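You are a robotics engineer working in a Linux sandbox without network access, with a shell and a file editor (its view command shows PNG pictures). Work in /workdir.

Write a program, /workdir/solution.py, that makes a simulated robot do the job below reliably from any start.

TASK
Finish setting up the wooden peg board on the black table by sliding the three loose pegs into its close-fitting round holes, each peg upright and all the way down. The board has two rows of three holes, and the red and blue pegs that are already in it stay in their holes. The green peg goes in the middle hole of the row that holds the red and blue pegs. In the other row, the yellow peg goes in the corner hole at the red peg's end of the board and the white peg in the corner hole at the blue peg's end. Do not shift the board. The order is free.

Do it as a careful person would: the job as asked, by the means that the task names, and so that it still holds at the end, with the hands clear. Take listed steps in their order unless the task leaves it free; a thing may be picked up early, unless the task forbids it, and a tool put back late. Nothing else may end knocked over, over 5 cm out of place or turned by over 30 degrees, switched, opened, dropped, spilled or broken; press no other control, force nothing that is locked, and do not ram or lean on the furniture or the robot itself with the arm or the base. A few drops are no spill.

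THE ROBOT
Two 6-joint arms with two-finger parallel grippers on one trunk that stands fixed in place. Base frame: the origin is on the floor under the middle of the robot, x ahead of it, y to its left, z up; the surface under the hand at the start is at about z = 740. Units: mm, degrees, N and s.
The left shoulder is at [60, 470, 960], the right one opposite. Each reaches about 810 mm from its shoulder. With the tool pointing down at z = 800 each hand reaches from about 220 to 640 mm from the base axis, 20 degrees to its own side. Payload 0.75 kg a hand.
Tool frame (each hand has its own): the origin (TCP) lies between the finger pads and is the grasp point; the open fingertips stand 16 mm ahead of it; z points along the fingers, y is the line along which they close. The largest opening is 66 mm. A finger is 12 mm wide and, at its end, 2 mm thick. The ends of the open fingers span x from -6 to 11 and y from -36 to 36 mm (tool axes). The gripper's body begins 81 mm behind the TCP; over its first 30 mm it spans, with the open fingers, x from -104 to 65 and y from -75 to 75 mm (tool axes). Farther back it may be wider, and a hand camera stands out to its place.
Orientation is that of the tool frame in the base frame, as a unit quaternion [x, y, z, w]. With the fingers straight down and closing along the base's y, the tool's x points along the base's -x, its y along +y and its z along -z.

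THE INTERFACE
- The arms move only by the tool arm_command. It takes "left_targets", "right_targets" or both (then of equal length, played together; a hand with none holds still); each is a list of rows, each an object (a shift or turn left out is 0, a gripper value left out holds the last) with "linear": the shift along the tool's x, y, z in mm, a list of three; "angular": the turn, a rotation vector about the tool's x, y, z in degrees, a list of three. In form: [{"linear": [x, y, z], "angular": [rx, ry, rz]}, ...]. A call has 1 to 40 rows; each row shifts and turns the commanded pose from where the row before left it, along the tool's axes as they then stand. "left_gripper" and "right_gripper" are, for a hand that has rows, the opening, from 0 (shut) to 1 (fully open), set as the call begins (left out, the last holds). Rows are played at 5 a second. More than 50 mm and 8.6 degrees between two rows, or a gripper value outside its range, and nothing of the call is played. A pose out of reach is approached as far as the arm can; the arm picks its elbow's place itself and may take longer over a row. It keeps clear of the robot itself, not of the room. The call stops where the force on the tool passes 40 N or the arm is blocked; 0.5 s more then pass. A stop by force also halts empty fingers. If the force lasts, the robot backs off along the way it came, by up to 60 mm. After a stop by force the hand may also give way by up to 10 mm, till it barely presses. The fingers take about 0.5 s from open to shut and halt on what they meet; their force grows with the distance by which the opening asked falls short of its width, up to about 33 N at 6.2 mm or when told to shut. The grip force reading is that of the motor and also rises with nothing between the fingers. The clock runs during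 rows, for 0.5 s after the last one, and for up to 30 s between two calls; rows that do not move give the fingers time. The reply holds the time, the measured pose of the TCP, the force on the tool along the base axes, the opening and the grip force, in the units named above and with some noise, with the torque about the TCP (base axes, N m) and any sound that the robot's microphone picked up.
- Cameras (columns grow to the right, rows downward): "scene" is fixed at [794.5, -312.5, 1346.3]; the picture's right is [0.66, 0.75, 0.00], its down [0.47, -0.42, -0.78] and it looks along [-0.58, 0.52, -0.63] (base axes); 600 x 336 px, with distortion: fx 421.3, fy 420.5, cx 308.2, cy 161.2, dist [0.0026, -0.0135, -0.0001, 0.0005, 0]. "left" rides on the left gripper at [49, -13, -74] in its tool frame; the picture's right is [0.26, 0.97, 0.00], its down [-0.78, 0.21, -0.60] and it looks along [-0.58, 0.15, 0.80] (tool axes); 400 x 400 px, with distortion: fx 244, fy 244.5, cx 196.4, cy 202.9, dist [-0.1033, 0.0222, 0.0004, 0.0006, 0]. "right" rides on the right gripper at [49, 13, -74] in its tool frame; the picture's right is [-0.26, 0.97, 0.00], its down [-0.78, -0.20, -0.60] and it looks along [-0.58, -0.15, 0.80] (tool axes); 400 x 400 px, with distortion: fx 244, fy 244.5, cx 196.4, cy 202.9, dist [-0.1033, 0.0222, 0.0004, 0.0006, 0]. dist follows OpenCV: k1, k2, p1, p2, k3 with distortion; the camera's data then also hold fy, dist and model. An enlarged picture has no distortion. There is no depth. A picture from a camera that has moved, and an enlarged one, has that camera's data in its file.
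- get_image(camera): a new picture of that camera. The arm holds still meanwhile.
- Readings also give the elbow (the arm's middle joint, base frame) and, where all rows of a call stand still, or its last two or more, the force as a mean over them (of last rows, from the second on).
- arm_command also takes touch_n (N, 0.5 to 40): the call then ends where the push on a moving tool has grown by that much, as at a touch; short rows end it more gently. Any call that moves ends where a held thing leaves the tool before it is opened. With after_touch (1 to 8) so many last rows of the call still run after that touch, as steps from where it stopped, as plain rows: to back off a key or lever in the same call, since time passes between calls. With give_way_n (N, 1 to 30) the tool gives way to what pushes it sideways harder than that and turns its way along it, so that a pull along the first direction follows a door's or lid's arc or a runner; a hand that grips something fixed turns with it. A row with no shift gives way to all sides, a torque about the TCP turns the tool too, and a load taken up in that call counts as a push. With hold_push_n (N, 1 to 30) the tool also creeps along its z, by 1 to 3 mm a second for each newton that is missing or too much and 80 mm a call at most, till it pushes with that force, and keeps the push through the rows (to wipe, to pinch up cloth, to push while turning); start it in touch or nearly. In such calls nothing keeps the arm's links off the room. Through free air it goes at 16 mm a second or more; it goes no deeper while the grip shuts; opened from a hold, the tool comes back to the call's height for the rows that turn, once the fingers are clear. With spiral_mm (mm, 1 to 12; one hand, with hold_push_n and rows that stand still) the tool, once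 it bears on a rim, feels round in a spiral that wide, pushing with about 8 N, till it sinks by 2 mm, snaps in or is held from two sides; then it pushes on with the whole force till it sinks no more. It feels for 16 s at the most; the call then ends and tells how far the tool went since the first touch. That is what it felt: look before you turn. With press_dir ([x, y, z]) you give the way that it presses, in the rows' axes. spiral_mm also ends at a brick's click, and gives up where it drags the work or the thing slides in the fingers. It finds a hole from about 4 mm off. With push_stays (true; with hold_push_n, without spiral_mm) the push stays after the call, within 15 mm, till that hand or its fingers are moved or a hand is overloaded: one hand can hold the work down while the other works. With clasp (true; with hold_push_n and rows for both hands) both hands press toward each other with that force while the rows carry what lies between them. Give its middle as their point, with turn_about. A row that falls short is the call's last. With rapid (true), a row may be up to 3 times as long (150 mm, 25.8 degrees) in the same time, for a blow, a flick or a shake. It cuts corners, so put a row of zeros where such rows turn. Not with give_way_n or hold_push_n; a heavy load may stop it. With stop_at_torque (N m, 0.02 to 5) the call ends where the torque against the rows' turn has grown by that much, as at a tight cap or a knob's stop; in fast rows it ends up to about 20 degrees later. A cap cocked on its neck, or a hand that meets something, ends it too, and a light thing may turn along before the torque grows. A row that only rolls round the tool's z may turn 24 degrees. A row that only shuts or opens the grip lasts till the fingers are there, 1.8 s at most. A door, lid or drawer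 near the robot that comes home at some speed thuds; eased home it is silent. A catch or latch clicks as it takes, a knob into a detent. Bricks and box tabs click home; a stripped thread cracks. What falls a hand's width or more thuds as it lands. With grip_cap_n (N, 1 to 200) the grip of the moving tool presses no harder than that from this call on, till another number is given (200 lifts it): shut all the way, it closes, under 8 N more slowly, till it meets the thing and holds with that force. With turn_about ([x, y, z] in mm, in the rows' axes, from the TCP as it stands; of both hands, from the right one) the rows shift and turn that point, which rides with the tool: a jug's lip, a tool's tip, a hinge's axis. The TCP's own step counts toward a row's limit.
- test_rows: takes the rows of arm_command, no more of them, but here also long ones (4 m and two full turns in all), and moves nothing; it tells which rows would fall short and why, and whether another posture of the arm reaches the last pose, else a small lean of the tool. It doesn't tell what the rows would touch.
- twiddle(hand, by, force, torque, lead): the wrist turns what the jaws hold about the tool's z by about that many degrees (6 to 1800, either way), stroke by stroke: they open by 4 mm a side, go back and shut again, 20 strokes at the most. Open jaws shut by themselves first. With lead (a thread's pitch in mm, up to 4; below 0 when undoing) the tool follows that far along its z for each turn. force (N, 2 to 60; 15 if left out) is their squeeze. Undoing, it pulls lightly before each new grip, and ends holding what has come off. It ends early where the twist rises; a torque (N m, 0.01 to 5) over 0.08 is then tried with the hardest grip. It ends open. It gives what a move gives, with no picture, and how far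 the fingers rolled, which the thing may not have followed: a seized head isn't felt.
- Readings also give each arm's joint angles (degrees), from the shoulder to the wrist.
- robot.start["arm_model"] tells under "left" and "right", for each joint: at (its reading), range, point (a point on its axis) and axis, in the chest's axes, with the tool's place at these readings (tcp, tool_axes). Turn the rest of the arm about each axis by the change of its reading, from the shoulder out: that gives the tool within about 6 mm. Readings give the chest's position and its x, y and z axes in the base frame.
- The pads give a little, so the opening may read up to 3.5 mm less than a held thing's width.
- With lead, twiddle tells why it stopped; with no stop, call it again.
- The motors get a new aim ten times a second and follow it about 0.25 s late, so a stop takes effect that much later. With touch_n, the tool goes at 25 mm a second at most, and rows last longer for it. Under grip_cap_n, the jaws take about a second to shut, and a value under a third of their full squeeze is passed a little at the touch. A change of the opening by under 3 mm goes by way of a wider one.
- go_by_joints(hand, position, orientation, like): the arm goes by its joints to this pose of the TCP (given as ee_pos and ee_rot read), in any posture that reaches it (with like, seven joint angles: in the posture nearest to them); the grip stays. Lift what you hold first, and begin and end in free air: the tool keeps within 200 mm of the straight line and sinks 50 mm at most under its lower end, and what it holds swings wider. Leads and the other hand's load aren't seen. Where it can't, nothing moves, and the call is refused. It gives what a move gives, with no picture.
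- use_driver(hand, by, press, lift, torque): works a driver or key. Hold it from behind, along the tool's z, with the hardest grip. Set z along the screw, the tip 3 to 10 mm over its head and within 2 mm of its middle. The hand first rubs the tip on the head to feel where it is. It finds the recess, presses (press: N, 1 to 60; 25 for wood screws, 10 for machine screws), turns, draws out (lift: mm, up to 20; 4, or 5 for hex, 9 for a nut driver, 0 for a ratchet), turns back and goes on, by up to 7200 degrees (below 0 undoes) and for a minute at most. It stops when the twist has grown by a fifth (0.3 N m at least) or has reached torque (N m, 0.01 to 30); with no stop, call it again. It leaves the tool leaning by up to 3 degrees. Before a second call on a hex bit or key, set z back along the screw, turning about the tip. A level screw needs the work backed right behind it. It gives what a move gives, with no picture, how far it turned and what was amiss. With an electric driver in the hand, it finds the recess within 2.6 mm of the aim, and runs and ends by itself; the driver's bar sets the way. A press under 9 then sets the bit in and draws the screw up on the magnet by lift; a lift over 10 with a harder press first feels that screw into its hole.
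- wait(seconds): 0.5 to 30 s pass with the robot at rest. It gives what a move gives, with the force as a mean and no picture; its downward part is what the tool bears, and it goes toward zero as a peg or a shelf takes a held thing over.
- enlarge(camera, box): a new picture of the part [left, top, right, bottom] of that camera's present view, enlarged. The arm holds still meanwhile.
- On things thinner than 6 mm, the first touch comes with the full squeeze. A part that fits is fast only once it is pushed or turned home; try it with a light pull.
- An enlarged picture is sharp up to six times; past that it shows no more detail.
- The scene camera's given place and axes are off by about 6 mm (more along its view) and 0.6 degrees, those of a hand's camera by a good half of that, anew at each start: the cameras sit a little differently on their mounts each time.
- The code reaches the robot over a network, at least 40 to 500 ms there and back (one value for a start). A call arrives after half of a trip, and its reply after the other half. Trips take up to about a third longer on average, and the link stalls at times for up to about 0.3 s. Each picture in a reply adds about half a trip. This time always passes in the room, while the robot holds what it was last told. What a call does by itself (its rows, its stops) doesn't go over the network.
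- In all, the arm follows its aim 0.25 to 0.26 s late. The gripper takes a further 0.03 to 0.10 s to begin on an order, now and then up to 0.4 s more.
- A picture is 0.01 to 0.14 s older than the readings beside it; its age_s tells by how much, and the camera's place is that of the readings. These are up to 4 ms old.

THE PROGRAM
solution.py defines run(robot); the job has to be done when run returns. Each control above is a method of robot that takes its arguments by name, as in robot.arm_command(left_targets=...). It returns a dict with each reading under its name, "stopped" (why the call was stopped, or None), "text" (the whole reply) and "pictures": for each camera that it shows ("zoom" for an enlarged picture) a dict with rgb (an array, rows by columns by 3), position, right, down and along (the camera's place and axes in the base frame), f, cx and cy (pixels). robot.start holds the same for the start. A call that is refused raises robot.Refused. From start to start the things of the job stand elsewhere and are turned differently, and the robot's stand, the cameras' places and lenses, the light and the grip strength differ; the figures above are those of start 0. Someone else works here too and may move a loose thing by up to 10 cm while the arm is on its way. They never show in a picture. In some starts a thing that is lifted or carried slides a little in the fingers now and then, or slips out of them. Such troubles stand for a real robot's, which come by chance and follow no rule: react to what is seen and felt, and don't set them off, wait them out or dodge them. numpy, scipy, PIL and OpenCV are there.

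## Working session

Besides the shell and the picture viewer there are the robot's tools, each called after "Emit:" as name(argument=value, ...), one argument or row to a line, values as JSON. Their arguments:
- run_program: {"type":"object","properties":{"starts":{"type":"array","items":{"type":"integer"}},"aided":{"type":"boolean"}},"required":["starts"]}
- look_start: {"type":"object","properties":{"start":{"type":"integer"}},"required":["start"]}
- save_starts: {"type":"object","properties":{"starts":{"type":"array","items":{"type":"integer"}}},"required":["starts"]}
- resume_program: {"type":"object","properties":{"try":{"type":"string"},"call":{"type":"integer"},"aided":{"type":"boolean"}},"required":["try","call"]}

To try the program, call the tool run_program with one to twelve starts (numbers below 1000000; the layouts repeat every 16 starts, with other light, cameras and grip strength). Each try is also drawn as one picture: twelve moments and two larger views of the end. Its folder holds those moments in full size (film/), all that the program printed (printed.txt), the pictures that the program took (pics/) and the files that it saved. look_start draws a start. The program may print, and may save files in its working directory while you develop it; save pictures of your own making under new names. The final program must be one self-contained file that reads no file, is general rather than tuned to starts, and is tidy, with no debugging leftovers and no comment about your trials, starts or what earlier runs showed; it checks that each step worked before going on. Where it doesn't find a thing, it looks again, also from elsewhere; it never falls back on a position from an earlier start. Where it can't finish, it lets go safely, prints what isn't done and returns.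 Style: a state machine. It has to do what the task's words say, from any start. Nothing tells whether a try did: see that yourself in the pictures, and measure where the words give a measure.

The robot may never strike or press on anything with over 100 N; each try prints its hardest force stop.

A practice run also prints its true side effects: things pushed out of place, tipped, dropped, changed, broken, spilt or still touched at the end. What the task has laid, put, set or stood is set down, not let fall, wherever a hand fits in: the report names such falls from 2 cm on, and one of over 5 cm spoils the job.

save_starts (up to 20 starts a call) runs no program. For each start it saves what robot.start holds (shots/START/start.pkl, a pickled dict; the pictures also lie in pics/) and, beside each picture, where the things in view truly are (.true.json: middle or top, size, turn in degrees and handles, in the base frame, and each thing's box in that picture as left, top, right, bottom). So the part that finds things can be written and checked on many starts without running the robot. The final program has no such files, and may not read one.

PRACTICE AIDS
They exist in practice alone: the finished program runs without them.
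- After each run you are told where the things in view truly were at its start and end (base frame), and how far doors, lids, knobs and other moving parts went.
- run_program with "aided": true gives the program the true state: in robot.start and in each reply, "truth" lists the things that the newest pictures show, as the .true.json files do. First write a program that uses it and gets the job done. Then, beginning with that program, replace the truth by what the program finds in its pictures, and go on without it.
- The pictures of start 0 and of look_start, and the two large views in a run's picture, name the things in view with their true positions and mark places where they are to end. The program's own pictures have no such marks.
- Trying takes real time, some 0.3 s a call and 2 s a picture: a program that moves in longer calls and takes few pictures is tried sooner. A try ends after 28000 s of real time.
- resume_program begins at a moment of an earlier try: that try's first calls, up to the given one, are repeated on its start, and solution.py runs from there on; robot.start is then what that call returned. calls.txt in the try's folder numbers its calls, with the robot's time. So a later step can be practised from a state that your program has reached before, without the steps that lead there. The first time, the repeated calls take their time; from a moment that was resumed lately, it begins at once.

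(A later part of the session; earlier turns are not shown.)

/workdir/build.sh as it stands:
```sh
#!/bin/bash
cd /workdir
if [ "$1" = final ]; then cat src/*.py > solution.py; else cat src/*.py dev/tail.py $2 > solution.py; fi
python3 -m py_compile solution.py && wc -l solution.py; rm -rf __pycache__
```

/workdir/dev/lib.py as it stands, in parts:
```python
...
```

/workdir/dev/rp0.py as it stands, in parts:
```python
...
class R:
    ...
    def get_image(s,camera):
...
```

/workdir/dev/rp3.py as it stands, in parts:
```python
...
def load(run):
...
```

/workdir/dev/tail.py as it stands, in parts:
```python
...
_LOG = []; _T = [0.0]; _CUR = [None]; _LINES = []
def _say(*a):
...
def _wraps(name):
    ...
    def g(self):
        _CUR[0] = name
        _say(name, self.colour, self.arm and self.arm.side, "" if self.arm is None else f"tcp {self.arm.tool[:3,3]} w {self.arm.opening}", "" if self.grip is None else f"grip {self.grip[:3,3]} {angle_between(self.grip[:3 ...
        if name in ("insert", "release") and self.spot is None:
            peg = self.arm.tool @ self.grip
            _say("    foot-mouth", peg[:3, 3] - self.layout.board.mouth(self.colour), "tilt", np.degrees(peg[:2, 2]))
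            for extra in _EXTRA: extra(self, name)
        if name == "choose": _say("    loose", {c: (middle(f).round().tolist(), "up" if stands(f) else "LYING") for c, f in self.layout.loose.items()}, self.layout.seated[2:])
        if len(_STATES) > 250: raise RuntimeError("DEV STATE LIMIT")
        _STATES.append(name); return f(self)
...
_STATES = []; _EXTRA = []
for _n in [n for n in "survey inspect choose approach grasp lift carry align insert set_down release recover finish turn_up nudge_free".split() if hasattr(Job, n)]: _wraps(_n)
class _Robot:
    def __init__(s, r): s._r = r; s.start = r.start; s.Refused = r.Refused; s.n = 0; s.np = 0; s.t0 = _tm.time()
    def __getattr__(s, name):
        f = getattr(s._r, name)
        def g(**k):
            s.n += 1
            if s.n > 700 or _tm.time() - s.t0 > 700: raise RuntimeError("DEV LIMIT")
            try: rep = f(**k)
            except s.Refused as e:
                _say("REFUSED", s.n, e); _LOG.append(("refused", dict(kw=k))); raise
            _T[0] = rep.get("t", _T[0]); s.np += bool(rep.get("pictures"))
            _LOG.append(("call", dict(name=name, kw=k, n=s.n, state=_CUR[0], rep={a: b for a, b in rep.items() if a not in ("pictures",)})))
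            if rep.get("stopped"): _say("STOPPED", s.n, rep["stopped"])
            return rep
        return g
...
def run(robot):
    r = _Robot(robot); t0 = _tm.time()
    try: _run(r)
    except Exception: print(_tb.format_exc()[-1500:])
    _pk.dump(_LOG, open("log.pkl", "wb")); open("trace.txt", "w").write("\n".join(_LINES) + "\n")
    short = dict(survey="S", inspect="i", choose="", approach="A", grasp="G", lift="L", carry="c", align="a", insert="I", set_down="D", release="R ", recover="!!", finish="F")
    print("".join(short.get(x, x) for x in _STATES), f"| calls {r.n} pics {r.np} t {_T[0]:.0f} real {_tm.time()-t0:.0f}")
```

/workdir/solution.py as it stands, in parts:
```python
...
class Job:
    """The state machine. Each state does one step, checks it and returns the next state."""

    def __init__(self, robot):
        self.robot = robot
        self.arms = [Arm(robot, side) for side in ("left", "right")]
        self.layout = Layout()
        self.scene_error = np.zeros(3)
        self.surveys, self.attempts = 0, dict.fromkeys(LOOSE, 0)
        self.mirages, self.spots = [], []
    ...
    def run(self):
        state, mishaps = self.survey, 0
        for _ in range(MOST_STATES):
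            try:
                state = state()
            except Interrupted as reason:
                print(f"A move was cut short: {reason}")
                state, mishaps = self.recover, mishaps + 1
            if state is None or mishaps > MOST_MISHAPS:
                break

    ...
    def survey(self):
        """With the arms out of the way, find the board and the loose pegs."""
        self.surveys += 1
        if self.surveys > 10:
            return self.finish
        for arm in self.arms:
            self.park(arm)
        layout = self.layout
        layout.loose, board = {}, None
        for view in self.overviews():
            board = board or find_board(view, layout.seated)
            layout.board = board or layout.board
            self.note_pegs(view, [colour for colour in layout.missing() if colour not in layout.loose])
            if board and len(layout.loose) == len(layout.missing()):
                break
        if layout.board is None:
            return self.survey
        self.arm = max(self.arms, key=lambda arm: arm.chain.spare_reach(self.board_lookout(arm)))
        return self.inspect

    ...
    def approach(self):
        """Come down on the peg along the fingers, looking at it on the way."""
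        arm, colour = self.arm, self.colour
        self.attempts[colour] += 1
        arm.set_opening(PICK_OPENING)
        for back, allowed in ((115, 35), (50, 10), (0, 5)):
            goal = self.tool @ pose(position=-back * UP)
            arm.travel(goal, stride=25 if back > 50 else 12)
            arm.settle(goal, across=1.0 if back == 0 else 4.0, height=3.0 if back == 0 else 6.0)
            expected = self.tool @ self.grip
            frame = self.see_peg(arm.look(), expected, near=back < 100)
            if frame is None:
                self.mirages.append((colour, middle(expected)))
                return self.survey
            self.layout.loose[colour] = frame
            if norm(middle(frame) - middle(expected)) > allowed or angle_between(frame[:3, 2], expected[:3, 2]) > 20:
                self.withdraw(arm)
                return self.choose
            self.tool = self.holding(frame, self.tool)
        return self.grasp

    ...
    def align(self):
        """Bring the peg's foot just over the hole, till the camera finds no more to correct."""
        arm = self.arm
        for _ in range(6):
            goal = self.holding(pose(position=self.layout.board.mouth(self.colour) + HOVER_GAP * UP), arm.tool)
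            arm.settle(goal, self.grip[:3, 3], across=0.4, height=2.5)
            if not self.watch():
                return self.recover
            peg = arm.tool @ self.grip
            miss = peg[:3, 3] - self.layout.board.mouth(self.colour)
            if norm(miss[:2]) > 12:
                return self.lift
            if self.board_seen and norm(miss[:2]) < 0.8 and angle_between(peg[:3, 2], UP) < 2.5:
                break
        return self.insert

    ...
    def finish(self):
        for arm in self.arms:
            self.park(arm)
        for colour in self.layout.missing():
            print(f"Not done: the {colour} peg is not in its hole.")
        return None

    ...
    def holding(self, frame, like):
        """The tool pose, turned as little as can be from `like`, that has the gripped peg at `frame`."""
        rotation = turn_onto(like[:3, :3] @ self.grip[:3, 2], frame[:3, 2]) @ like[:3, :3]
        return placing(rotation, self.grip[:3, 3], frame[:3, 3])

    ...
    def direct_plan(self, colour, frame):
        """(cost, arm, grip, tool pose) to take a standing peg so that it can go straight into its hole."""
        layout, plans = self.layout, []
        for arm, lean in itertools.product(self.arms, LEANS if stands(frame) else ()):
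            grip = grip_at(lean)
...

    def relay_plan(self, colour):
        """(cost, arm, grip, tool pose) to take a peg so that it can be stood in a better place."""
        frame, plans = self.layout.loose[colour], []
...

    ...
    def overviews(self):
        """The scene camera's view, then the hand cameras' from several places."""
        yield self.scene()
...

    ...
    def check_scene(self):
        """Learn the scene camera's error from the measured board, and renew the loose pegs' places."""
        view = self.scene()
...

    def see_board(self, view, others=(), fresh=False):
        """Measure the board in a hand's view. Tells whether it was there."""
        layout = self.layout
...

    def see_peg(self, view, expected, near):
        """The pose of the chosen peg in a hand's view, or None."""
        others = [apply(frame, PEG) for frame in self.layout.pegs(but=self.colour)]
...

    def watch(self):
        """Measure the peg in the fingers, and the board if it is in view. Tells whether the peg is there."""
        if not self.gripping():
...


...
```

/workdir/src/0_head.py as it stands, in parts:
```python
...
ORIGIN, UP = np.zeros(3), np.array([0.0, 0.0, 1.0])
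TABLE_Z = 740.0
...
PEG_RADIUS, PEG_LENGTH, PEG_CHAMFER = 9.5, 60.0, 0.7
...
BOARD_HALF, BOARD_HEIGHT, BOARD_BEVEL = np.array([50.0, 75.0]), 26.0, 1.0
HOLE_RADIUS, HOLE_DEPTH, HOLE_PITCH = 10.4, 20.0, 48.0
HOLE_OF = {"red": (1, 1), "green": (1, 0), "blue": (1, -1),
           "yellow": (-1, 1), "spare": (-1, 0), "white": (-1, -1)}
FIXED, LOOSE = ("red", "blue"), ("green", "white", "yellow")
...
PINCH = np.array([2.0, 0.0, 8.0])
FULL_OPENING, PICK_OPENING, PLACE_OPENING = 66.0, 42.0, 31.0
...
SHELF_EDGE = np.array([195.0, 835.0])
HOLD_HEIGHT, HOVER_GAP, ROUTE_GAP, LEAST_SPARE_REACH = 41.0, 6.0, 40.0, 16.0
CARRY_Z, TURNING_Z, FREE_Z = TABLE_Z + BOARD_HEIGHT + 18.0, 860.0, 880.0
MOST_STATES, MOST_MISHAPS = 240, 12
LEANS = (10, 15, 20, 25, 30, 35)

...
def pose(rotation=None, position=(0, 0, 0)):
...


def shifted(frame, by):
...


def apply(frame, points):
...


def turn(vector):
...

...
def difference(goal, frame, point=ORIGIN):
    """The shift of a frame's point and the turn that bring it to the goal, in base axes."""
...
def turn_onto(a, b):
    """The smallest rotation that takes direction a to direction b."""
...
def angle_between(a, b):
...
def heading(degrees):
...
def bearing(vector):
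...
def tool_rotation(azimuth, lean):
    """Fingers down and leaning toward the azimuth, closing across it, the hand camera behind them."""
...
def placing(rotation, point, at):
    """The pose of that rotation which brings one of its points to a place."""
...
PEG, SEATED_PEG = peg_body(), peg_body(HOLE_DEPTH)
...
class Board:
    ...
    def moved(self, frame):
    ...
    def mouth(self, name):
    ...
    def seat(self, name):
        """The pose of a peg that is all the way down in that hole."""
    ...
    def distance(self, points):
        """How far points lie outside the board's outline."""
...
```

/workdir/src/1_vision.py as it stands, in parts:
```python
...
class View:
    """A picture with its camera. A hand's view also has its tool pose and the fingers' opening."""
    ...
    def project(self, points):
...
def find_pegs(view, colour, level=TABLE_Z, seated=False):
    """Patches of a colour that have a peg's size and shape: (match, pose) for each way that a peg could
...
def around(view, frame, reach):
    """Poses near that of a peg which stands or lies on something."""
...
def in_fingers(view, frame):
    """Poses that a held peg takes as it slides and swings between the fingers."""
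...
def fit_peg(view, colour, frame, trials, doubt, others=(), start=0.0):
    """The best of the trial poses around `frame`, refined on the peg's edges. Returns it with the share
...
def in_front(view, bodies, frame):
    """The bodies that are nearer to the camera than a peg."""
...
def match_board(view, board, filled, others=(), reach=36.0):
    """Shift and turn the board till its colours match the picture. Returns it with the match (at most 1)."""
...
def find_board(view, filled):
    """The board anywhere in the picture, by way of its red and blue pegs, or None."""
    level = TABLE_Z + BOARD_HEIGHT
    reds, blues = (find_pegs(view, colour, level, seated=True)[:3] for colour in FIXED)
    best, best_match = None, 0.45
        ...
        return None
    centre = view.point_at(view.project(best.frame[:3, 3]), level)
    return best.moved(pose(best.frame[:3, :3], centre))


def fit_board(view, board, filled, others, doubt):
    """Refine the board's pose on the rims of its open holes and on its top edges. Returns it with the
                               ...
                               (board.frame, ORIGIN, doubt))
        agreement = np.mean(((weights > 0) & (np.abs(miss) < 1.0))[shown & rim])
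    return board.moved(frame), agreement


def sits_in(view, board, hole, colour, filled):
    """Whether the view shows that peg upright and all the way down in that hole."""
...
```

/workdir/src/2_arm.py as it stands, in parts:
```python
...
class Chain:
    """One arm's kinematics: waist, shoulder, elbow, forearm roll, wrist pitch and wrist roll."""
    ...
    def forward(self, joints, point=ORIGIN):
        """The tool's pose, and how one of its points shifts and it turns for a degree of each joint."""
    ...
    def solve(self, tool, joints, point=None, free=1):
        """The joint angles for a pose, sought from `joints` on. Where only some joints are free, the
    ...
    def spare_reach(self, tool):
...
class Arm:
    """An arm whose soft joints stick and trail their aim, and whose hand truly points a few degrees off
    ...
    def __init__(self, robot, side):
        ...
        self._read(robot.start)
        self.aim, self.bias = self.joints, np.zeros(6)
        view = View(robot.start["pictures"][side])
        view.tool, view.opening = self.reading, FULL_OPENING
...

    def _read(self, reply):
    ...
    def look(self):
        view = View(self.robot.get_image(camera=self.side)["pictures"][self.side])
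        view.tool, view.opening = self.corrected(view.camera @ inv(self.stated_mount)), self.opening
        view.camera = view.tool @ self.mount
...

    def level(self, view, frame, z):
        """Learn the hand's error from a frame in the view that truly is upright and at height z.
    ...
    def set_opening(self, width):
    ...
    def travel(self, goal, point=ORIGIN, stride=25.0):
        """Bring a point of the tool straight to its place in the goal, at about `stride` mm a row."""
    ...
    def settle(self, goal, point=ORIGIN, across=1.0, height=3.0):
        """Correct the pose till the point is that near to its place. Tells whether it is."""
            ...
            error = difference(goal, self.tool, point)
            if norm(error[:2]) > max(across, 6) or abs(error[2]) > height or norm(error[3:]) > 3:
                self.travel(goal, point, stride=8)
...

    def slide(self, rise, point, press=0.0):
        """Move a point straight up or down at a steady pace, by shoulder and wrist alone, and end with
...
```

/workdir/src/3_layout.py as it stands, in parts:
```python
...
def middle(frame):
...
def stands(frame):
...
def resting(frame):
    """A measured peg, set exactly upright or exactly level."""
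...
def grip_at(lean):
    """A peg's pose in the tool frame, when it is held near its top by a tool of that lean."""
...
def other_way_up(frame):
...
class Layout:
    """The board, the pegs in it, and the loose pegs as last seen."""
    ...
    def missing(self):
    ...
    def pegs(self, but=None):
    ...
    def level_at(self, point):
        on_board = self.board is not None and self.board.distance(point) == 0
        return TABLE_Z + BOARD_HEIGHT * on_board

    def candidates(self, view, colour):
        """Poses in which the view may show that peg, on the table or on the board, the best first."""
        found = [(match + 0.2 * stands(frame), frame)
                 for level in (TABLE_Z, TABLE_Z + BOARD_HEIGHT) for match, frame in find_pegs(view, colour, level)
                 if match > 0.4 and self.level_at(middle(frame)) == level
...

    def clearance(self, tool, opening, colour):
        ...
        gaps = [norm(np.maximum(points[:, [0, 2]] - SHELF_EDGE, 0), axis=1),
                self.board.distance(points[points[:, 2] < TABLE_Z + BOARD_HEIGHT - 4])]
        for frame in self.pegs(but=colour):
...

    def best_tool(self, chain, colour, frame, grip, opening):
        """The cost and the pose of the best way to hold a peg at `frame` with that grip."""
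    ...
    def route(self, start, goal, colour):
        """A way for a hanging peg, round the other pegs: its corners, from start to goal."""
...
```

```bash
cd /workdir; python3 - <<'E'
s=open('src/1_vision.py').read()
s=s.replace('''        agreement = np.mean(((weights > 0) & (np.abs(miss) < 1.0))[shown & rim])
''','''        agreement = (rim & (weights > 0) & (np.abs(miss) < 1.0)).sum() / max((shown & rim).sum(), 40)
''')
open('src/1_vision.py','w').write(s)

s=open('src/0_head.py').read()
s=s.replace('''HOLD_HEIGHT, HOVER_GAP, ROUTE_GAP, LEAST_SPARE_REACH = 41.0, 6.0, 40.0, 16.0
CARRY_Z, TURNING_Z, FREE_Z = TABLE_Z + BOARD_HEIGHT + 18.0, 860.0, 880.0
MOST_STATES, MOST_MISHAPS = 240, 12
''','''HOLD_HEIGHT, HOVER_GAP, ENTRY_DEPTH, ROUTE_GAP, LEAST_SPARE_REACH = 41.0, 7.0, 7.0, 40.0, 16.0
BOARD_Z = TABLE_Z + BOARD_HEIGHT
CARRY_Z, TURNING_Z, FREE_Z = BOARD_Z + 18.0, 870.0, 880.0
MOST_STATES, MOST_MISHAPS, MOST_SURVEYS, MOST_APPROACHES = 220, 15, 9, 9
''')
open('src/0_head.py','w').write(s)
s=open('src/1_vision.py').read().replace("level = TABLE_Z + BOARD_HEIGHT\n    reds, blues = (find_pegs(view, colour, level, seated=True)","reds, blues = (find_pegs(view, colour, BOARD_Z, seated=True)").replace("view.project(best.frame[:3, 3]), level)","view.project(best.frame[:3, 3]), BOARD_Z)")
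open('src/1_vision.py','w').write(s)

s=open('src/3_layout.py').read()
s=s.replace("TABLE_Z + BOARD_HEIGHT)","BOARD_Z)").replace("TABLE_Z + BOARD_HEIGHT - 4","BOARD_Z - 4")
s=s.replace('''        return TABLE_Z + BOARD_HEIGHT * on_board
''','''        return BOARD_Z if on_board else TABLE_Z

    def sunk(self, frame):
        """How deep a peg's foot is in the board."""
        depth = BOARD_Z - frame[2, 3]
        return depth if depth > 3 and stands(frame) and self.level_at(frame[:3, 3]) == BOARD_Z else 0.0

    def has_room(self, place, colour):
        """Whether no other peg is in the way of one that is to stand at a place."""
        axes = np.vstack([apply(frame, np.outer(np.linspace(5, 55, 6), UP)) for frame in self.pegs(but=colour)])
        return norm((axes - place)[:, :2], axis=1).min() > 2 * PEG_RADIUS + 3
''')
open('src/3_layout.py','w').write(s)
E
cat > src/4_job.py <<'E'


# ---------------------------------------------------------------- the job

class Job:
    """The state machine. Each state does one step, checks it and returns the next state."""

    def __init__(self, robot):
        self.robot = robot
        self.arms = [Arm(robot, side) for side in ("left", "right")]
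        self.layout = Layout()
        self.scene_error = np.zeros(3)
        self.mirages, self.spots = [], []
        self.surveys, self.approaches, self.decisions = 0, dict.fromkeys(LOOSE, 0), 0
        self.arm, self.inspector, self.board_seen = self.arms[0], None, False
        self.colour, self.grip, self.planned_grip = None, None, None
        self.taking, self.putting, self.spot = None, None, None

    def run(self):
        state, mishaps = self.survey, 0
        for _ in range(MOST_STATES):
            try:
                state = state()
            except Interrupted as reason:
                print(f"A move was cut short: {reason}")
                state, mishaps = self.recover, mishaps + 1
            if state is None or mishaps > MOST_MISHAPS:
                break
        self.finish()

    def finish(self):
        """Let go of what is still held, get the hands clear and tell what is not done."""
        steps = [self.put_back, self.set_down, self.release] if self.gripping() else []
        for step in [*steps, self.park_all]:
            try:
                step()
            except Interrupted as reason:
                print(f"A move was cut short: {reason}")
        for colour in self.layout.missing():
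            print(f"Not done: the {colour} peg is not in its hole.")

    # ------------------------------------------------------------ states

    def survey(self):
        """With the arms out of the way, find the board and the loose pegs."""
        self.surveys += 1
        if self.surveys > MOST_SURVEYS:
            return None
        self.park_all()
        layout = self.layout
        layout.loose, board, self.inspector = {}, None, None
        for view in self.overviews():
            board = board or find_board(view, layout.seated)
            layout.board = board or layout.board
            self.note_pegs(view, [colour for colour in layout.missing() if colour not in layout.loose])
            if board and len(layout.loose) == len(layout.missing()):
                break
        return self.survey if layout.board is None else self.choose

    def choose(self):
        """Take the next peg for which there is a way, once that arm has inspected the board."""
        wanted = [colour for colour in self.layout.missing() if self.approaches[colour] < MOST_APPROACHES]
        known = [colour for colour in wanted if colour in self.layout.loose]
        for planner, colour in itertools.product((self.direct_plan, self.relay_plan), known):
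            plan = planner(colour, self.layout.loose[colour])
            if plan:
                self.colour, (_, self.arm, self.grip, self.taking) = colour, plan
                return self.approach if self.arm is self.inspector else self.inspect
        if self.inspector is None:
            self.arm = max(self.arms, key=lambda arm: arm.chain.spare_reach(self.board_lookout(arm)))
            return self.inspect
        return self.survey if wanted else None

    def inspect(self):
        """Measure the board from above, see which pegs are home and renew the places of the others."""
        arm, layout = self.arm, self.layout
        self.park_all(but=arm)
        self.withdraw(arm)
        arm.travel(self.board_lookout(arm))
        view = arm.look()
        if not self.see_board(view):
            return self.survey
        self.inspector, board, filled = arm, layout.board, layout.seated
        layout.seated = [*FIXED, *(colour for colour in LOOSE if sits_in(view, board, colour, colour, filled))]
        layout.loose = {colour: frame for colour, frame in layout.loose.items() if colour not in layout.seated}
        if layout.missing():
            self.check_scene()
            self.note_pegs(view, [colour for colour in layout.missing() if colour not in layout.loose])
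        for colour, hole in itertools.product(layout.missing(), HOLE_OF):
            if hole not in (colour, *layout.seated) and sits_in(view, board, hole, colour, layout.seated):
                layout.loose[colour] = board.seat(hole)
        return self.choose

    def approach(self):
        """Come down on the peg along the fingers, looking at it on the way."""
        arm, colour = self.arm, self.colour
        self.approaches[colour] += 1
        arm.set_opening(PICK_OPENING)
        for back, allowed in ((115, 35), (50, 10), (0, 5)):
            goal = self.taking @ pose(position=-back * UP)
            arm.travel(goal, stride=25 if back > 50 else 12)
            expected = self.taking @ self.grip
            frame = self.see_peg(arm.look(), expected)
            if frame is None:
                self.mirages.append((colour, middle(expected)))
                return self.survey
            self.layout.loose[colour] = frame
            if norm(middle(frame) - middle(expected)) > allowed or angle_between(frame[:3, 2], expected[:3, 2]) > 20:
                self.withdraw(arm)
                return self.choose
            self.taking = self.holding(frame, self.taking)
        return self.grasp

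    def grasp(self):
        arm, layout = self.arm, self.layout
        arm.settle(self.taking, PINCH, across=1.2, height=3.0)
        self.grip = inv(arm.tool) @ layout.loose[self.colour]
        self.grip[1, 3] -= middle(self.grip)[1]
        self.taking, self.decisions = arm.tool, 0
        arm.set_opening(0)
        place = middle(layout.loose.pop(self.colour))
        if not self.gripping():
            return self.recover
        if layout.level_at(place) == TABLE_Z:
            self.spots.append(np.append(place[:2], TABLE_Z))
        return self.lift

    def lift(self):
        """Raise the peg clear of the board's top, and see how it sits in the fingers."""
        rise = CARRY_Z + PEG_RADIUS * (not stands(self.peg())) - self.peg()[2, 3]
        if rise > 4:
            self.arm.slide(rise, self.grip[:3, 3])
        return self.decide if self.watch() else self.recover

    def decide(self):
        """Held as it is, the peg goes into its hole, or else on to the table to be taken anew, or else back."""
        layout, colour = self.layout, self.colour
        self.decisions += 1
        self.planned_grip, self.spot, self.putting = self.grip, None, None
        if self.decisions <= 6 and angle_between(self.grip[:3, 2], -UP) < LEANS[-1] + 8:
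            self.putting = self.into_hole(self.arm, colour, self.grip)[1]
        if self.putting is None and self.decisions <= 9:
            _, self.spot, self.putting = self.best_spot(self.arm, colour, self.grip, self.free_spots(colour))
        if self.putting is None:
            return self.put_back
        return self.carry if stands(self.peg()) else self.turn_up

    def turn_up(self):
        """High above the other things, bring a peg that lay upright."""
        arm, centre = self.arm, middle(self.grip)
        arm.travel(shifted(arm.tool, (TURNING_Z - middle(self.peg())[2]) * UP), centre, stride=12)
        place = self.layout.board.mouth(self.colour) if self.spot is None else self.spot
        arm.travel(placing(self.putting[:3, :3], centre, np.append(place[:2], TURNING_Z)), centre, stride=12)
        return self.decide if self.watch() else self.recover

    def carry(self):
        """Take the peg to its place leg by leg, low over the table and round the other pegs."""
        arm = self.arm
        for _ in range(12):
            foot, here = self.grip[:3, 3], self.peg()[:3, 3]
            place = np.append((self.layout.board.mouth(self.colour) if self.spot is None else self.spot)[:2], CARRY_Z)
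            final = self.holding(pose(position=place), self.putting)
            if norm((place - here)[:2]) < 8 and norm(difference(final, arm.tool)[3:]) < 8:
                if self.spot is None:
                    return self.align
                self.putting = self.holding(pose(position=self.spot), arm.tool)
                return self.set_down
            way = self.layout.route(np.append(here[:2], CARRY_Z), place, self.colour)
            legs = norm(np.diff(way, axis=0), axis=1) + 0.01
            length = min(legs[0], 90.0)
            turning = turn(difference(final, arm.tool)[3:] * length / legs.sum())
            corner = way[0] + (way[1] - way[0]) * length / legs[0]
            arm.travel(placing(turning @ arm.tool[:3, :3], foot, corner), foot, stride=12)
            if not self.watch():
                return self.recover
            if self.has_slid():
                break
        return self.lift

    def align(self):
        """Bring the peg's foot just over the hole, till the camera finds no more to correct."""
        arm = self.arm
        for _ in range(5):
            hover = pose(position=self.layout.board.mouth(self.colour) + HOVER_GAP * UP)
            arm.settle(self.holding(hover, arm.tool), self.grip[:3, 3], across=0.45, height=3.5)
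            if not self.watch():
                return self.recover
            miss = self.peg()[:3, 3] - self.layout.board.mouth(self.colour)
            if self.has_slid() or norm(miss[:2]) > 12 or not self.board_seen:
                return self.lift
            if norm(miss[:2]) < 0.7 and angle_between(self.peg()[:3, 2], UP) < 2.8:
                break
        return self.insert

    def insert(self):
        """Slide the peg just into the hole's mouth and, if it goes in, on to the bottom."""
        for depth, press in ((ENTRY_DEPTH, 0.0), (HOLE_DEPTH, 0.4), (HOLE_DEPTH, 0.9)):
            self.arm.slide(self.depth() - depth, self.grip[:3, 3], press)
            if not self.watch():
                return self.recover
            if self.depth() > HOLE_DEPTH - 1.5:
                self.layout.seated.append(self.colour)
                return self.release
            if self.depth() < 3:
                break
        return self.lift

    def put_back(self):
        """Bring the peg over the place that it was taken from."""
        self.arm.travel(shifted(self.arm.tool, max(FREE_Z - self.arm.tool[2, 3], 0) * UP), stride=12)
        self.putting = self.taking
        self.arm.travel(shifted(self.putting, (FREE_Z - self.putting[2, 3]) * UP), stride=12)
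        return self.set_down

    def set_down(self):
        """Lower the peg till the table bears it."""
        foot = self.grip[:3, 3]
        self.arm.settle(shifted(self.putting, 16 * UP), foot, across=5.0, height=5.0)
        for _ in range(5):
            if self.arm.slide(-7.0, foot) > -2.5:
                break
        self.layout.loose[self.colour] = resting(self.peg())
        return self.release

    def release(self):
        self.arm.set_opening(max(PLACE_OPENING, self.arm.opening + 12))
        self.withdraw(self.arm)
        return self.inspect

    def recover(self):
        """After a mishap: go on with a peg that is still held, or else let go and look anew."""
        if self.gripping():
            return self.lift
        return self.survey if self.layout.board is None else self.release

    # ------------------------------------------------------------ moving and holding

    def withdraw(self, arm):
        height = FREE_Z - arm.tool[2, 3]
        if height > 12:
            arm.travel(shifted(arm.tool, height * UP), stride=12)

    def park_all(self, but=None):
        for arm in self.arms:
            place = arm.chain.shoulder * [0, 0.96, 0] + [330, 0, 1000]
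            if arm is not but and norm(arm.tool[:3, 3] - place) > 40:
                self.withdraw(arm)
                arm.travel(pose(tool_rotation(0, 0), place))

    def board_lookout(self, arm):
        centre = self.layout.board.frame[:3, 3]
        for lean in range(5, 50, 5):
            tool = placing(tool_rotation(bearing(centre - arm.chain.shoulder), lean), np.array([-8, 0, 175]), centre)
            if arm.chain.spare_reach(tool) > 30:
                break
        return tool

    def gripping(self):
        return 13 < self.arm.opening < 23

    def peg(self):
        return self.arm.tool @ self.grip

    def depth(self):
        return BOARD_Z - self.peg()[2, 3]

    def has_slid(self):
        change = difference(self.grip, self.planned_grip)
        return norm(change[:3]) > 7 or angle_between(self.grip[:3, 2], self.planned_grip[:3, 2]) > 8

    def holding(self, frame, like):
        """The tool pose, turned as little as can be from `like`, that has the gripped peg at `frame`."""
        rotation = turn_onto(like[:3, :3] @ self.grip[:3, 2], frame[:3, 2]) @ like[:3, :3]
        return placing(rotation, self.grip[:3, 3], frame[:3, 3])

    # ------------------------------------------------------------ planning

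    def into_hole(self, arm, colour, grip):
        """(cost, tool pose) to have a peg in its hole with that grip."""
        layout = self.layout
        if not layout.has_room(layout.board.mouth(colour), colour):
            return np.inf, None
        return layout.best_tool(arm.chain, colour, layout.board.seat(colour), grip, PLACE_OPENING)

    def direct_plan(self, colour, frame):
        """(cost, arm, grip, tool pose) to take a standing peg so that it can go straight into its hole."""
        plans = []
        for arm, lean in itertools.product(self.arms, LEANS if stands(frame) else ()):
            grip = grip_at(lean)
            cost, tool = self.layout.best_tool(arm.chain, colour, frame, grip, PICK_OPENING)
            if tool is not None:
                plans.append((0.5 * cost + self.into_hole(arm, colour, grip)[0] + 0.25 * lean, arm, grip, tool))
        return cheapest(plans)

    def relay_plan(self, colour, frame):
        """(cost, arm, grip, tool pose) to take a peg so that it can be stood in a better place."""
        spots, plans = self.free_spots(colour, middle(frame)), []
        ends = [frame] if stands(frame) else [frame, other_way_up(frame)]
        for arm, end, lean in itertools.product(self.arms, ends, (15, 30, 45, 55) if stands(frame) else (55, 65)):
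            grip = grip_at(lean)
            cost, tool = self.layout.best_tool(arm.chain, colour, end, grip, PICK_OPENING)
            if tool is not None:
                plans.append((cost + self.best_spot(arm, colour, grip, spots)[0] + 0.1 * lean, arm, grip, tool))
        return cheapest(plans)

    def free_spots(self, colour, *more):
        """Places on the table where pegs have been, and from which this one could be taken again."""
        layout = self.layout
        spots = [np.append(place[:2], TABLE_Z) for place in (*self.spots, *more)]
        spots = [spot for spot in spots if layout.board.distance(spot) > 20 and layout.has_room(spot, colour)]
        return [spot for spot in spots if self.direct_plan(colour, pose(position=spot))] or spots

    def best_spot(self, arm, colour, grip, spots):
        """(cost, place, tool pose) to stand a peg on one of the spots with that grip."""
        options = [(np.inf, None, None)]
        for spot in spots:
            cost, tool = self.layout.best_tool(arm.chain, colour, pose(position=spot), grip, PICK_OPENING)
            options.append((cost + 0.1 * max(0, 60 - self.layout.board.distance(spot)), spot, tool))
        return min(options, key=lambda option: option[0])

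    # ------------------------------------------------------------ looking

    def scene(self):
        view = View(self.robot.get_image(camera="scene")["pictures"]["scene"])
        view.camera = shifted(view.camera, -self.scene_error)
        return view

    def overviews(self):
        """The scene camera's view, then the hand cameras' from several places."""
        yield self.scene()
        for arm in self.arms:
            self.park_all(but=arm)
            side = np.sign(arm.chain.shoulder[1])
            for x, y in ((290, 260), (290, 20), (470, 120), (470, 300)):
                arm.travel(pose(tool_rotation(0, 0), [x, side * y, 980]))
                yield arm.look()

    def note_pegs(self, view, colours):
        for colour in colours:
            for frame in self.layout.candidates(view, colour):
                if sum(name == colour and norm(place - middle(frame)) < 30 for name, place in self.mirages) < 2:
                    self.layout.loose[colour] = frame
                    break

    def check_scene(self):
        """Learn the scene camera's error from the measured board, and renew the loose pegs' places."""
        view = self.scene()
        board = find_board(view, self.layout.seated)
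        if board is not None:
            error = (board.frame - self.layout.board.frame)[:3, 3] * [1, 1, 0]
            self.scene_error += error
            view.camera = shifted(view.camera, -error)
        self.note_pegs(view, self.layout.missing())

    def see_board(self, view, others=(), fresh=False):
        """Measure the board in a hand's view. Tells whether it was there."""
        layout = self.layout
        board, match = match_board(view, layout.board, layout.seated, others, reach=12.0 if fresh else 36.0)
        if match < 0.5:
            board, fresh = find_board(view, layout.seated), False
        if board is None:
            return False
        fresh = bool(fresh and norm((board.frame - layout.board.frame)[:3, 3]) < 8)
        guesses = [(layout.board, (2.0, 0.5))] * fresh + [(board, (6.0, 3.0))]
        for guess, doubt in guesses:
            board, agreement = fit_board(view, guess, layout.seated, others, doubt)
            if agreement > 0.45 and angle_between(board.frame[:3, 2], UP) < 10:
                layout.board = board.moved(self.arm.level(view, board.frame, BOARD_Z))
                return True
        return False

    def see_peg(self, view, expected):
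        """The pose of the chosen peg in a hand's view, or None."""
        layout, fits = self.layout, []
        others = [apply(frame, PEG) for frame in layout.pegs(but=self.colour)]
        for guess in [expected, *layout.candidates(view, self.colour)[:4]]:
            fits.append(fit_peg(view, self.colour, guess, around(view, guess, 6.0), (5.0, 2.0),
                                in_front(view, others, guess), layout.sunk(guess)))
            if fits[-1][1] > 0.85:
                break
        frame, agreement = max(fits, key=lambda fit: fit[1])
        if agreement < 0.5:
            return None
        return resting(other_way_up(frame) if frame[:3, 2] @ expected[:3, 2] < 0 and not stands(frame) else frame)

    def watch(self):
        """Measure the peg in the fingers, and the board if it is in view. Tells whether the peg is there."""
        if not self.gripping():
            return False
        view = self.arm.look()
        peg = view.tool @ self.grip
        frame, agreement = fit_peg(view, self.colour, peg, in_fingers(view, peg), (1.5, 3.0), (), self.layout.sunk(peg))
        if agreement > 0.45:
            self.grip = inv(view.tool) @ frame
        near = self.layout.board.distance(peg[:3, 3]) < 80
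        self.board_seen = near and self.see_board(view, [apply(view.tool @ self.grip, PEG)], fresh=True)
        return self.gripping()


def cheapest(plans):
    return min((plan for plan in plans if plan[0] < np.inf), key=lambda plan: plan[0], default=None)


def run(robot):
    Job(robot).run()
E
python3 - <<'E'
s=open('/workdir/src/2_arm.py').read()
s=s.replace('''        view = View(self.robot.get_image(camera=self.side)["pictures"][self.side])
''','''        reply = self.robot.get_image(camera=self.side)
        self._read(reply)
        view = View(reply["pictures"][self.side])
''')
s=s.replace("or norm(error[3:]) > 3:","or norm(error[3:] * [1, 1, 0.5]) > 2:")
open('/workdir/src/2_arm.py','w').write(s)
import pickle
log=pickle.load(open('/workdir/runs/006_start0/log.pkl','rb'))
c=[e for k,e in log if k=='call' and e['name']=='get_image']
print(c[3]['rep'])
E
```

```text
{'stopped': None, 'text': 'taken', 'taken': ''}
```

```bash
cd /workdir; python3 - <<'E'
s=open('/workdir/src/2_arm.py').read()
s=s.replace('''        reply = self.robot.get_image(camera=self.side)
        self._read(reply)
        view = View(reply["pictures"][self.side])
''','''        view = View(self.robot.get_image(camera=self.side)["pictures"][self.side])
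''')
open('/workdir/src/2_arm.py','w').write(s)
s=open('/workdir/src/4_job.py').read()
s=s.replace('''        wanted = [colour for colour in self.layout.missing() if self.approaches[colour] < MOST_APPROACHES]
        known = [colour for colour in wanted if colour in self.layout.loose]
        for planner, colour in itertools.product((self.direct_plan, self.relay_plan), known):
            plan = planner(colour, self.layout.loose[colour])
            if plan:
''','''        layout = self.layout
        wanted = [colour for colour in layout.missing() if self.approaches[colour] < MOST_APPROACHES]
        for colour in sorted((colour for colour in wanted if colour in layout.loose), key=layout.in_order):
            frame = layout.loose[colour]
            blocked = layout.in_order(colour) and not layout.has_room(layout.board.mouth(colour), colour)
            plan = not blocked and (self.direct_plan(colour, frame) or self.relay_plan(colour, frame))
            if plan:
''')
s=s.replace('''        for spot in spots:
            cost, tool''','''        for age, spot in enumerate(spots):
            cost, tool''').replace("options.append((cost + 0.1 * max(0, 60 - self.layout.board.distance(spot)), spot, tool))","options.append((cost + 2 * age + 0.1 * max(0, 60 - self.layout.board.distance(spot)), spot, tool))").replace("for age, spot","for rank, spot").replace("2 * age","2 * rank")
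open('/workdir/src/4_job.py','w').write(s)
s=open('/workdir/src/3_layout.py').read()
s=s.replace('''    def sunk(''','''    def in_order(self, colour):
        """Whether a loose peg stands on the table."""
        return stands(self.loose[colour]) and self.level_at(middle(self.loose[colour])) == TABLE_Z

    def sunk(''')
open('/workdir/src/3_layout.py','w').write(s)
s=open('/workdir/dev/tail.py').read()
s=s.replace('''        if name in ("insert", "release") and self.spot is None:''','''        if name in ("insert", "release") and self.spot is None and self.gripping():''')
s=s.replace('''"survey inspect choose approach grasp lift carry align insert set_down release recover finish turn_up nudge_free"''','''"survey inspect choose approach grasp lift decide carry align insert set_down release recover finish turn_up put_back sweep"''')
s=s.replace('''recover="!!", finish="F")''','''recover="!!", finish="F", decide="", turn_up="T", put_back="P")''')
s=s.replace('''class _Robot:''','''def _wrapa(name):
    f = getattr(Arm, name)
    def g(self, goal, point=ORIGIN, *a, **k):
        p0 = apply(self.tool, point); u = heading(bearing(p0 - self.chain.shoulder)); B = np.array([u, np.cross(UP, u), UP]); q0 = self.joints
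        r = f(self, goal, point, *a, **k); p1 = apply(self.tool, point)
        want = p0 + goal * UP if name == "slide" else apply(goal, point)
        ang = "" if name == "slide" else difference(goal, self.tool)[3:]
        _say("      ~", name, "want", B @ (want - p0), "err", B @ (p1 - want), ang, "lead", np.round(self.aim - self.joints, 2).tolist(), "F%.0f" % norm(_LOG[-1][1].get("rep", {}).get(self.side + "_ft_force", [0])))
        _LOG.append(("move", dict(name=name, state=_CUR[0], want=B @ (want - p0), err=B @ (p1 - want), dq=self.joints - q0, lead=self.aim - self.joints)))
        return r
    setattr(Arm, name, g)
for _n in ("travel", "trim", "slide"): _wrapa(_n)
class _Robot:''')
s=s.replace("r = _Robot(robot); t0 = _tm.time()","r = _Robot(robot); t0 = _tm.time(); _LOG.append(('start', robot.start))")
open('/workdir/dev/tail.py','w').write(s)
E
sed -i 's/"\/workdir\/shots\/{s}\/start.pkl"/XX/' dev/t_plan.py; ./build.sh dev; python3 - <<'E'
exec(open('/workdir/dev/lib.py').read())
# dry run against an ideal arm, to catch slips of the pen in the motion code
d=pickle.load(open('/workdir/shots/0/start.pkl','rb'))
class R:
    start=d
    class Refused(Exception):pass
    def __init__(s):
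        s.ch=Chain(d,'right');s.q=s.ch.rest.copy();s.T=s.ch.forward(s.q)[0]
    def arm_command(s,right_targets,**k):
        assert len(right_targets)<=40
        for r in right_targets:
            assert norm(r['linear'])<50 and norm(r.get('angular',[0]))<8.6
            s.T=s.T@pose(turn(r.get('angular',[0,0,0])),r['linear']);s.q=s.ch.solve(s.T,s.q)
        print('  rows',len(right_targets))
        q=s.q-Arm.SAG;T=s.ch.forward(q)[0]
        return {'stopped':None,'right_ee_pos':T[:3,3],'right_ee_rot':Rotation.from_matrix(T[:3,:3]).as_quat(),'right_joint angles':np.insert(q,2,0),'right_grip_width':60}
A=Arm(R(),'right');g=np.array([400,2,830.]);T=pose(tool_rotation(50,15),g);P=np.array([12.6,0,47.6])
t0=time.time()
A.travel(T);print(difference(T,A.tool),time.time()-t0)
T2=shifted(T,[2,-1,0]);print(A.settle(T2,P,.4),difference(T2,A.tool,P))
T2=shifted(T,[0,0,-6]);print(A.settle(T2,P,.4),difference(T2,A.tool,P))
print(A.slide(-14,P),difference(T2,A.tool,P));print(A.slide(44,P),difference(T2,A.tool,P))
E
```

```text
1379 solution.py
  rows 16
[ 0.07  0.37  0.04  0.07 -0.02 -0.05] 0.10362601280212402
  rows 11
  rows 11
  rows 11
  rows 11
  rows 11
  rows 11
  rows 11
  rows 11
False [ 0.11 -0.76 -1.78  1.02  1.03 -0.78]
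  rows 6
  rows 11
  rows 11
  rows 11
  rows 11
  rows 11
  rows 11
  rows 11
False [ 0.12 -0.75 -1.58  0.54  0.78 -0.5 ]
  rows 7
-13.707831854284564 [ 0.22 -1.55 12.13  0.73  0.64 -0.59]
  rows 13
44.27967525162194 [  0.37  -2.2  -32.15  -0.38   1.37  -0.42]
```

```bash
cd /workdir; cat > dev/dry.py <<'E'
exec(open('/workdir/dev/lib.py').read())
d=pickle.load(open('/workdir/shots/0/start.pkl','rb'))
class R:
    start=d
    class Refused(Exception):pass
    def __init__(s):
        s.ch=Chain(d,'right');s.q=np.array(d['right_joint angles'])[Chain.JOINTS];s.T=s.ch.forward(s.q)[0]
    def arm_command(s,right_targets,**k):
        assert len(right_targets)<=40
        for r in right_targets:
            assert norm(r['linear'])<50 and norm(r.get('angular',[0]))<8.6
            s.T=s.T@pose(turn(r.get('angular',[0,0,0])),r['linear']);s.q=s.ch.solve(s.T,s.q)
        q=s.q-Arm.SAG;T=s.ch.forward(q)[0];print('  rows',len(right_targets),q)
        return {'stopped':None,'right_ee_pos':T[:3,3],'right_ee_rot':Rotation.from_matrix(T[:3,:3]).as_quat(),'right_joint angles':np.insert(q,2,0),'right_grip_width':60}
A=Arm(R(),'right');g=np.array([400,2,830.]);T=pose(tool_rotation(50,15),g);P=np.array([12.6,0,47.6])
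A.travel(T);print(difference(T,A.tool),A.aim)
T2=shifted(T,[2,-1,0]);print(A.settle(T2,P,.4),difference(T2,A.tool,P),A.aim,A.bias)
T2=shifted(T,[0,0,-6]);print(A.settle(T2,P,.4),difference(T2,A.tool,P))
print(A.slide(-14,P),difference(T2,A.tool,P));print(A.slide(44,P),difference(T2,A.tool,P))
E
python3 dev/dry.py
```

```text
  rows 16 [54.6  44.05 67.75 -1.54 53.43  5.25]
[-0.16  1.11  0.32  0.15 -0.03 -0.04] [54.6  43.75 67.75 -1.54 53.43  5.25]
  rows 11 [54.6  44.05 67.75 -1.93 53.13  5.25]
True [ 0.   -0.    0.02  0.12  0.43 -0.19] [54.6  43.75 67.75 -1.93 53.13  5.25] [0. 0. 0. 0. 0. 0.]
  rows 5 [54.6  44.67 67.75 -1.32 52.74  5.25]
True [-0.01  0.   -0.   -0.02 -0.16  0.03]
  rows 7 [54.6  46.15 67.75 -1.34 51.57  5.25]
-13.998546221705737 [-0.02 -0.01 14.    0.23 -0.33 -0.  ]
  rows 13 [54.6  41.52 67.75 -1.29 54.98  5.25]
43.98847890013019 [  0.02   0.05 -29.99  -0.78   0.36   0.09]
```

```bash
cd /workdir; sed -i 's/self.aim, self.bias = self.joints, np.zeros(6)/self.aim, self.bias = self.chain.rest, np.zeros(6)/' src/2_arm.py; ./build.sh dev dev/extra.py; python3 - <<'E'
s=open('/workdir/dev/extra.py').read()
print(s)
E
cat > dev/extra.py <<'E'
E
./build.sh dev
```

```text
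1386 solution.py
def _ex(job, name):
    if name == "release":
        v = job.arm.look(); _vd(v)
        p = v.tool @ job.grip
        fr, ag = fit_peg(v, job.colour, p, in_fingers(v, p, 4.2, 3.0), (1.5, 3.0), (), HOLE_DEPTH)
        _say("    seated: peg-seat", fr[:3, 3] - job.layout.board.seat(job.colour)[:3, 3], "F", _LOG[-4][1].get("rep", {}).get(job.arm.side + "_ft_force") if _LOG[-4][0] == "call" else "")
_EXTRA.append(_ex)

1379 solution.py
```

Emit:
run_program(
  starts=[1,2,3],
)

```text
start 1: the program ran to its end; ended at 286 s after 148 calls; force stops 0; side effects: none; picture: runs/009_start1/film.png
truly, at the start (base frame, mm): wooden peg middle [419.0, 27.0, 770.0], turned -164.0 degrees; back middle hole top [354.0, 114.0, 746.0], turned -90.0 degrees; wooden peg middle [350.0, 244.0, 770.0], turned -90.0 degrees; front left hole top [306.0, 162.0, 746.0], turned -90.0 degrees; wooden peg middle [288.0, -39.0, 770.0], turned -47.0 degrees; front right hole top [306.0, 66.0, 746.0], turned -90.0 degrees; wooden peg middle [354.0, 66.0, 776.0], turned -90.0 degrees; wooden peg middle [354.0, 162.0, 776.0], turned -90.0 degrees; spare ball middle [690.0, 443.0, 775.0], turned -90.0 degrees; peg board middle [330.0, 114.0, 753.0], turned -90.0 degrees; spare ball middle [684.0, 516.0, 775.0], turned -90.0 degrees; spare ball middle [753.0, 513.0, 775.0], turned -90.0 degrees; ball tray middle [750.0, 480.0, 757.0], turned -88.0 degrees; tumbler middle [595.0, 80.0, 786.0], turned -90.0 degrees
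truly, at the end (base frame, mm): wooden peg middle [354.0, 118.0, 776.0], turned -163.0 degrees; back middle hole top [354.0, 118.0, 746.0], turned -92.0 degrees; wooden peg middle [307.0, 168.0, 776.0], turned -99.0 degrees; front left hole top [307.0, 167.0, 746.0], turned -92.0 degrees; wooden peg middle [304.0, 72.0, 776.0], turned -36.0 degrees; front right hole top [305.0, 71.0, 746.0], turned -92.0 degrees; wooden peg middle [355.0, 166.0, 776.0], turned -92.0 degrees; foam ball middle [626.0, -451.0, 772.0], turned -87.0 degrees; peg board middle [330.0, 119.0, 753.0], turned -92.0 degrees; spare ball middle [690.0, 443.0, 775.0], turned -90.0 degrees; spare ball middle [684.0, 516.0, 775.0], turned -90.0 degrees; second target rod middle [702.0, -446.0, 774.0], turned to 0.0 degrees (shut 0.0, open 8.0); wooden peg middle [353.0, 70.0, 776.0], turned -92.0 degrees; foam ball middle [658.0, -642.0, 773.0], turned -75.0 degrees
truly, parts that move: second target rod turns from 0 (shut) to 8 (open) degrees: 0 at the start, 0 to 0 on the way, 0 at the end
SiAGLcaIR iAGLcaILcaIR iAGLcaLcaLcaIR iASiF | calls 148 pics 49 t 286 real 230

start 2: the program ran to its end; ended at 803 s after 340 calls; force stops 0; side effects: none; picture: runs/009_start2/film.png
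truly, at the start (base frame, mm): wooden peg middle [467.0, -34.0, 770.0], turned -145.0 degrees; back middle hole top [354.0, 95.0, 746.0], turned -90.0 degrees; wooden peg middle [350.0, 225.0, 770.0], turned -90.0 degrees; front left hole top [306.0, 143.0, 746.0], turned -90.0 degrees; wooden peg middle [294.0, -59.0, 770.0], turned -25.0 degrees; front right hole top [306.0, 47.0, 746.0], turned -90.0 degrees; wooden peg middle [354.0, 143.0, 776.0], turned -90.0 degrees; wooden peg middle [354.0, 47.0, 776.0], turned -90.0 degrees; peg board middle [330.0, 95.0, 753.0], turned -90.0 degrees; tumbler middle [595.0, 80.0, 786.0], turned -90.0 degrees; lid middle [730.0, 80.0, 900.0], turned -60.0 degrees; travel mug middle [730.0, 80.0, 816.0], turned -60.0 degrees
truly, at the end (base frame, mm): wooden peg middle [357.0, 94.0, 776.0], turned -119.0 degrees; back middle hole top [357.0, 94.0, 746.0], turned -88.0 degrees; wooden peg middle [350.0, 225.0, 770.0], turned -90.0 degrees; front left hole top [308.0, 140.0, 746.0], turned -88.0 degrees; wooden peg middle [312.0, 44.0, 776.0], turned -18.0 degrees; front right hole top [311.0, 44.0, 746.0], turned -88.0 degrees; foam ball middle [626.0, -451.0, 772.0], turned -87.0 degrees; wooden peg middle [356.0, 142.0, 776.0], turned -87.0 degrees; spare ball middle [690.0, 443.0, 775.0], turned -90.0 degrees; peg board middle [333.0, 93.0, 753.0], turned -88.0 degrees; second target rod middle [702.0, -446.0, 774.0], turned to 0.0 degrees (shut 0.0, open 8.0); foam ball middle [658.0, -642.0, 773.0], turned -75.0 degrees; wooden peg middle [360.0, 46.0, 776.0], turned -88.0 degrees
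truly, parts that move: second target rod turns from 0 (shut) to 8 (open) degrees: 0 at the start, 0 to 0 on the way, 0 at the end
Not done: the yellow peg is not in its hole.
SiiAGLcaILcaILcaIR iiiAGLcaLcaLcaLcaIR iAGLPDR iiiiiiSiSiSiSiSiSiSiSiSF | calls 340 pics 89 t 803 real 619

start 3: the program ran to its end; ended at 574 s after 247 calls; force stops 0; side effects: none; picture: runs/009_start3/film.png
truly, at the start (base frame, mm): wooden peg middle [433.0, -97.0, 770.0], turned -120.0 degrees; back middle hole top [304.0, 70.0, 746.0], turned -90.0 degrees; wooden peg middle [300.0, 200.0, 770.0], turned -90.0 degrees; front left hole top [256.0, 118.0, 746.0], turned -90.0 degrees; wooden peg middle [282.0, -147.0, 770.0], turned 36.0 degrees; front right hole top [256.0, 22.0, 746.0], turned -90.0 degrees; wooden peg middle [304.0, 118.0, 776.0], turned -90.0 degrees; wooden peg middle [304.0, 22.0, 776.0], turned -90.0 degrees; peg board middle [280.0, 70.0, 753.0], turned -90.0 degrees; tumbler middle [545.0, 30.0, 786.0], turned -90.0 degrees; lid middle [680.0, 30.0, 900.0], turned -60.0 degrees; travel mug middle [680.0, 30.0, 816.0], turned -60.0 degrees; spare ball middle [640.0, 393.0, 775.0], turned -90.0 degrees; spare ball middle [634.0, 466.0, 775.0], turned -90.0 degrees
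truly, at the end (base frame, mm): wooden peg middle [444.0, -91.0, 750.0], turned -40.0 degrees; back middle hole top [304.0, 70.0, 746.0], turned -90.0 degrees; wooden peg middle [300.0, 200.0, 770.0], turned -90.0 degrees; front left hole top [256.0, 118.0, 746.0], turned -90.0 degrees; wooden peg middle [282.0, -147.0, 770.0], turned 36.0 degrees; front right hole top [256.0, 22.0, 746.0], turned -90.0 degrees; foam ball middle [576.0, -501.0, 772.0], turned -87.0 degrees; spare ball middle [634.0, 466.0, 775.0], turned -90.0 degrees; spare ball middle [640.0, 393.0, 775.0], turned -90.0 degrees; second target rod middle [652.0, -496.0, 774.0], turned to 0.0 degrees (shut 0.0, open 8.0); wooden peg middle [304.0, 118.0, 776.0], turned -90.0 degrees; foam ball middle [608.0, -692.0, 773.0], turned -75.0 degrees; spare ball middle [703.0, 463.0, 775.0], turned -90.0 degrees; ball tray middle [700.0, 430.0, 757.0], turned -88.0 degrees
truly, parts that move: second target rod turns from 0 (shut) to 8 (open) degrees: 0 at the start, 0 to 0 on the way, 0 at the end
Not done: the green peg is not in its hole.
Not done: the white peg is not in its hole.
Not done: the yellow peg is not in its hole.
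SiAGLcaILcaILcaILcaILPDR iSiSiSiSiSiSiSiSiSF | calls 247 pics 56 t 574 real 430
```

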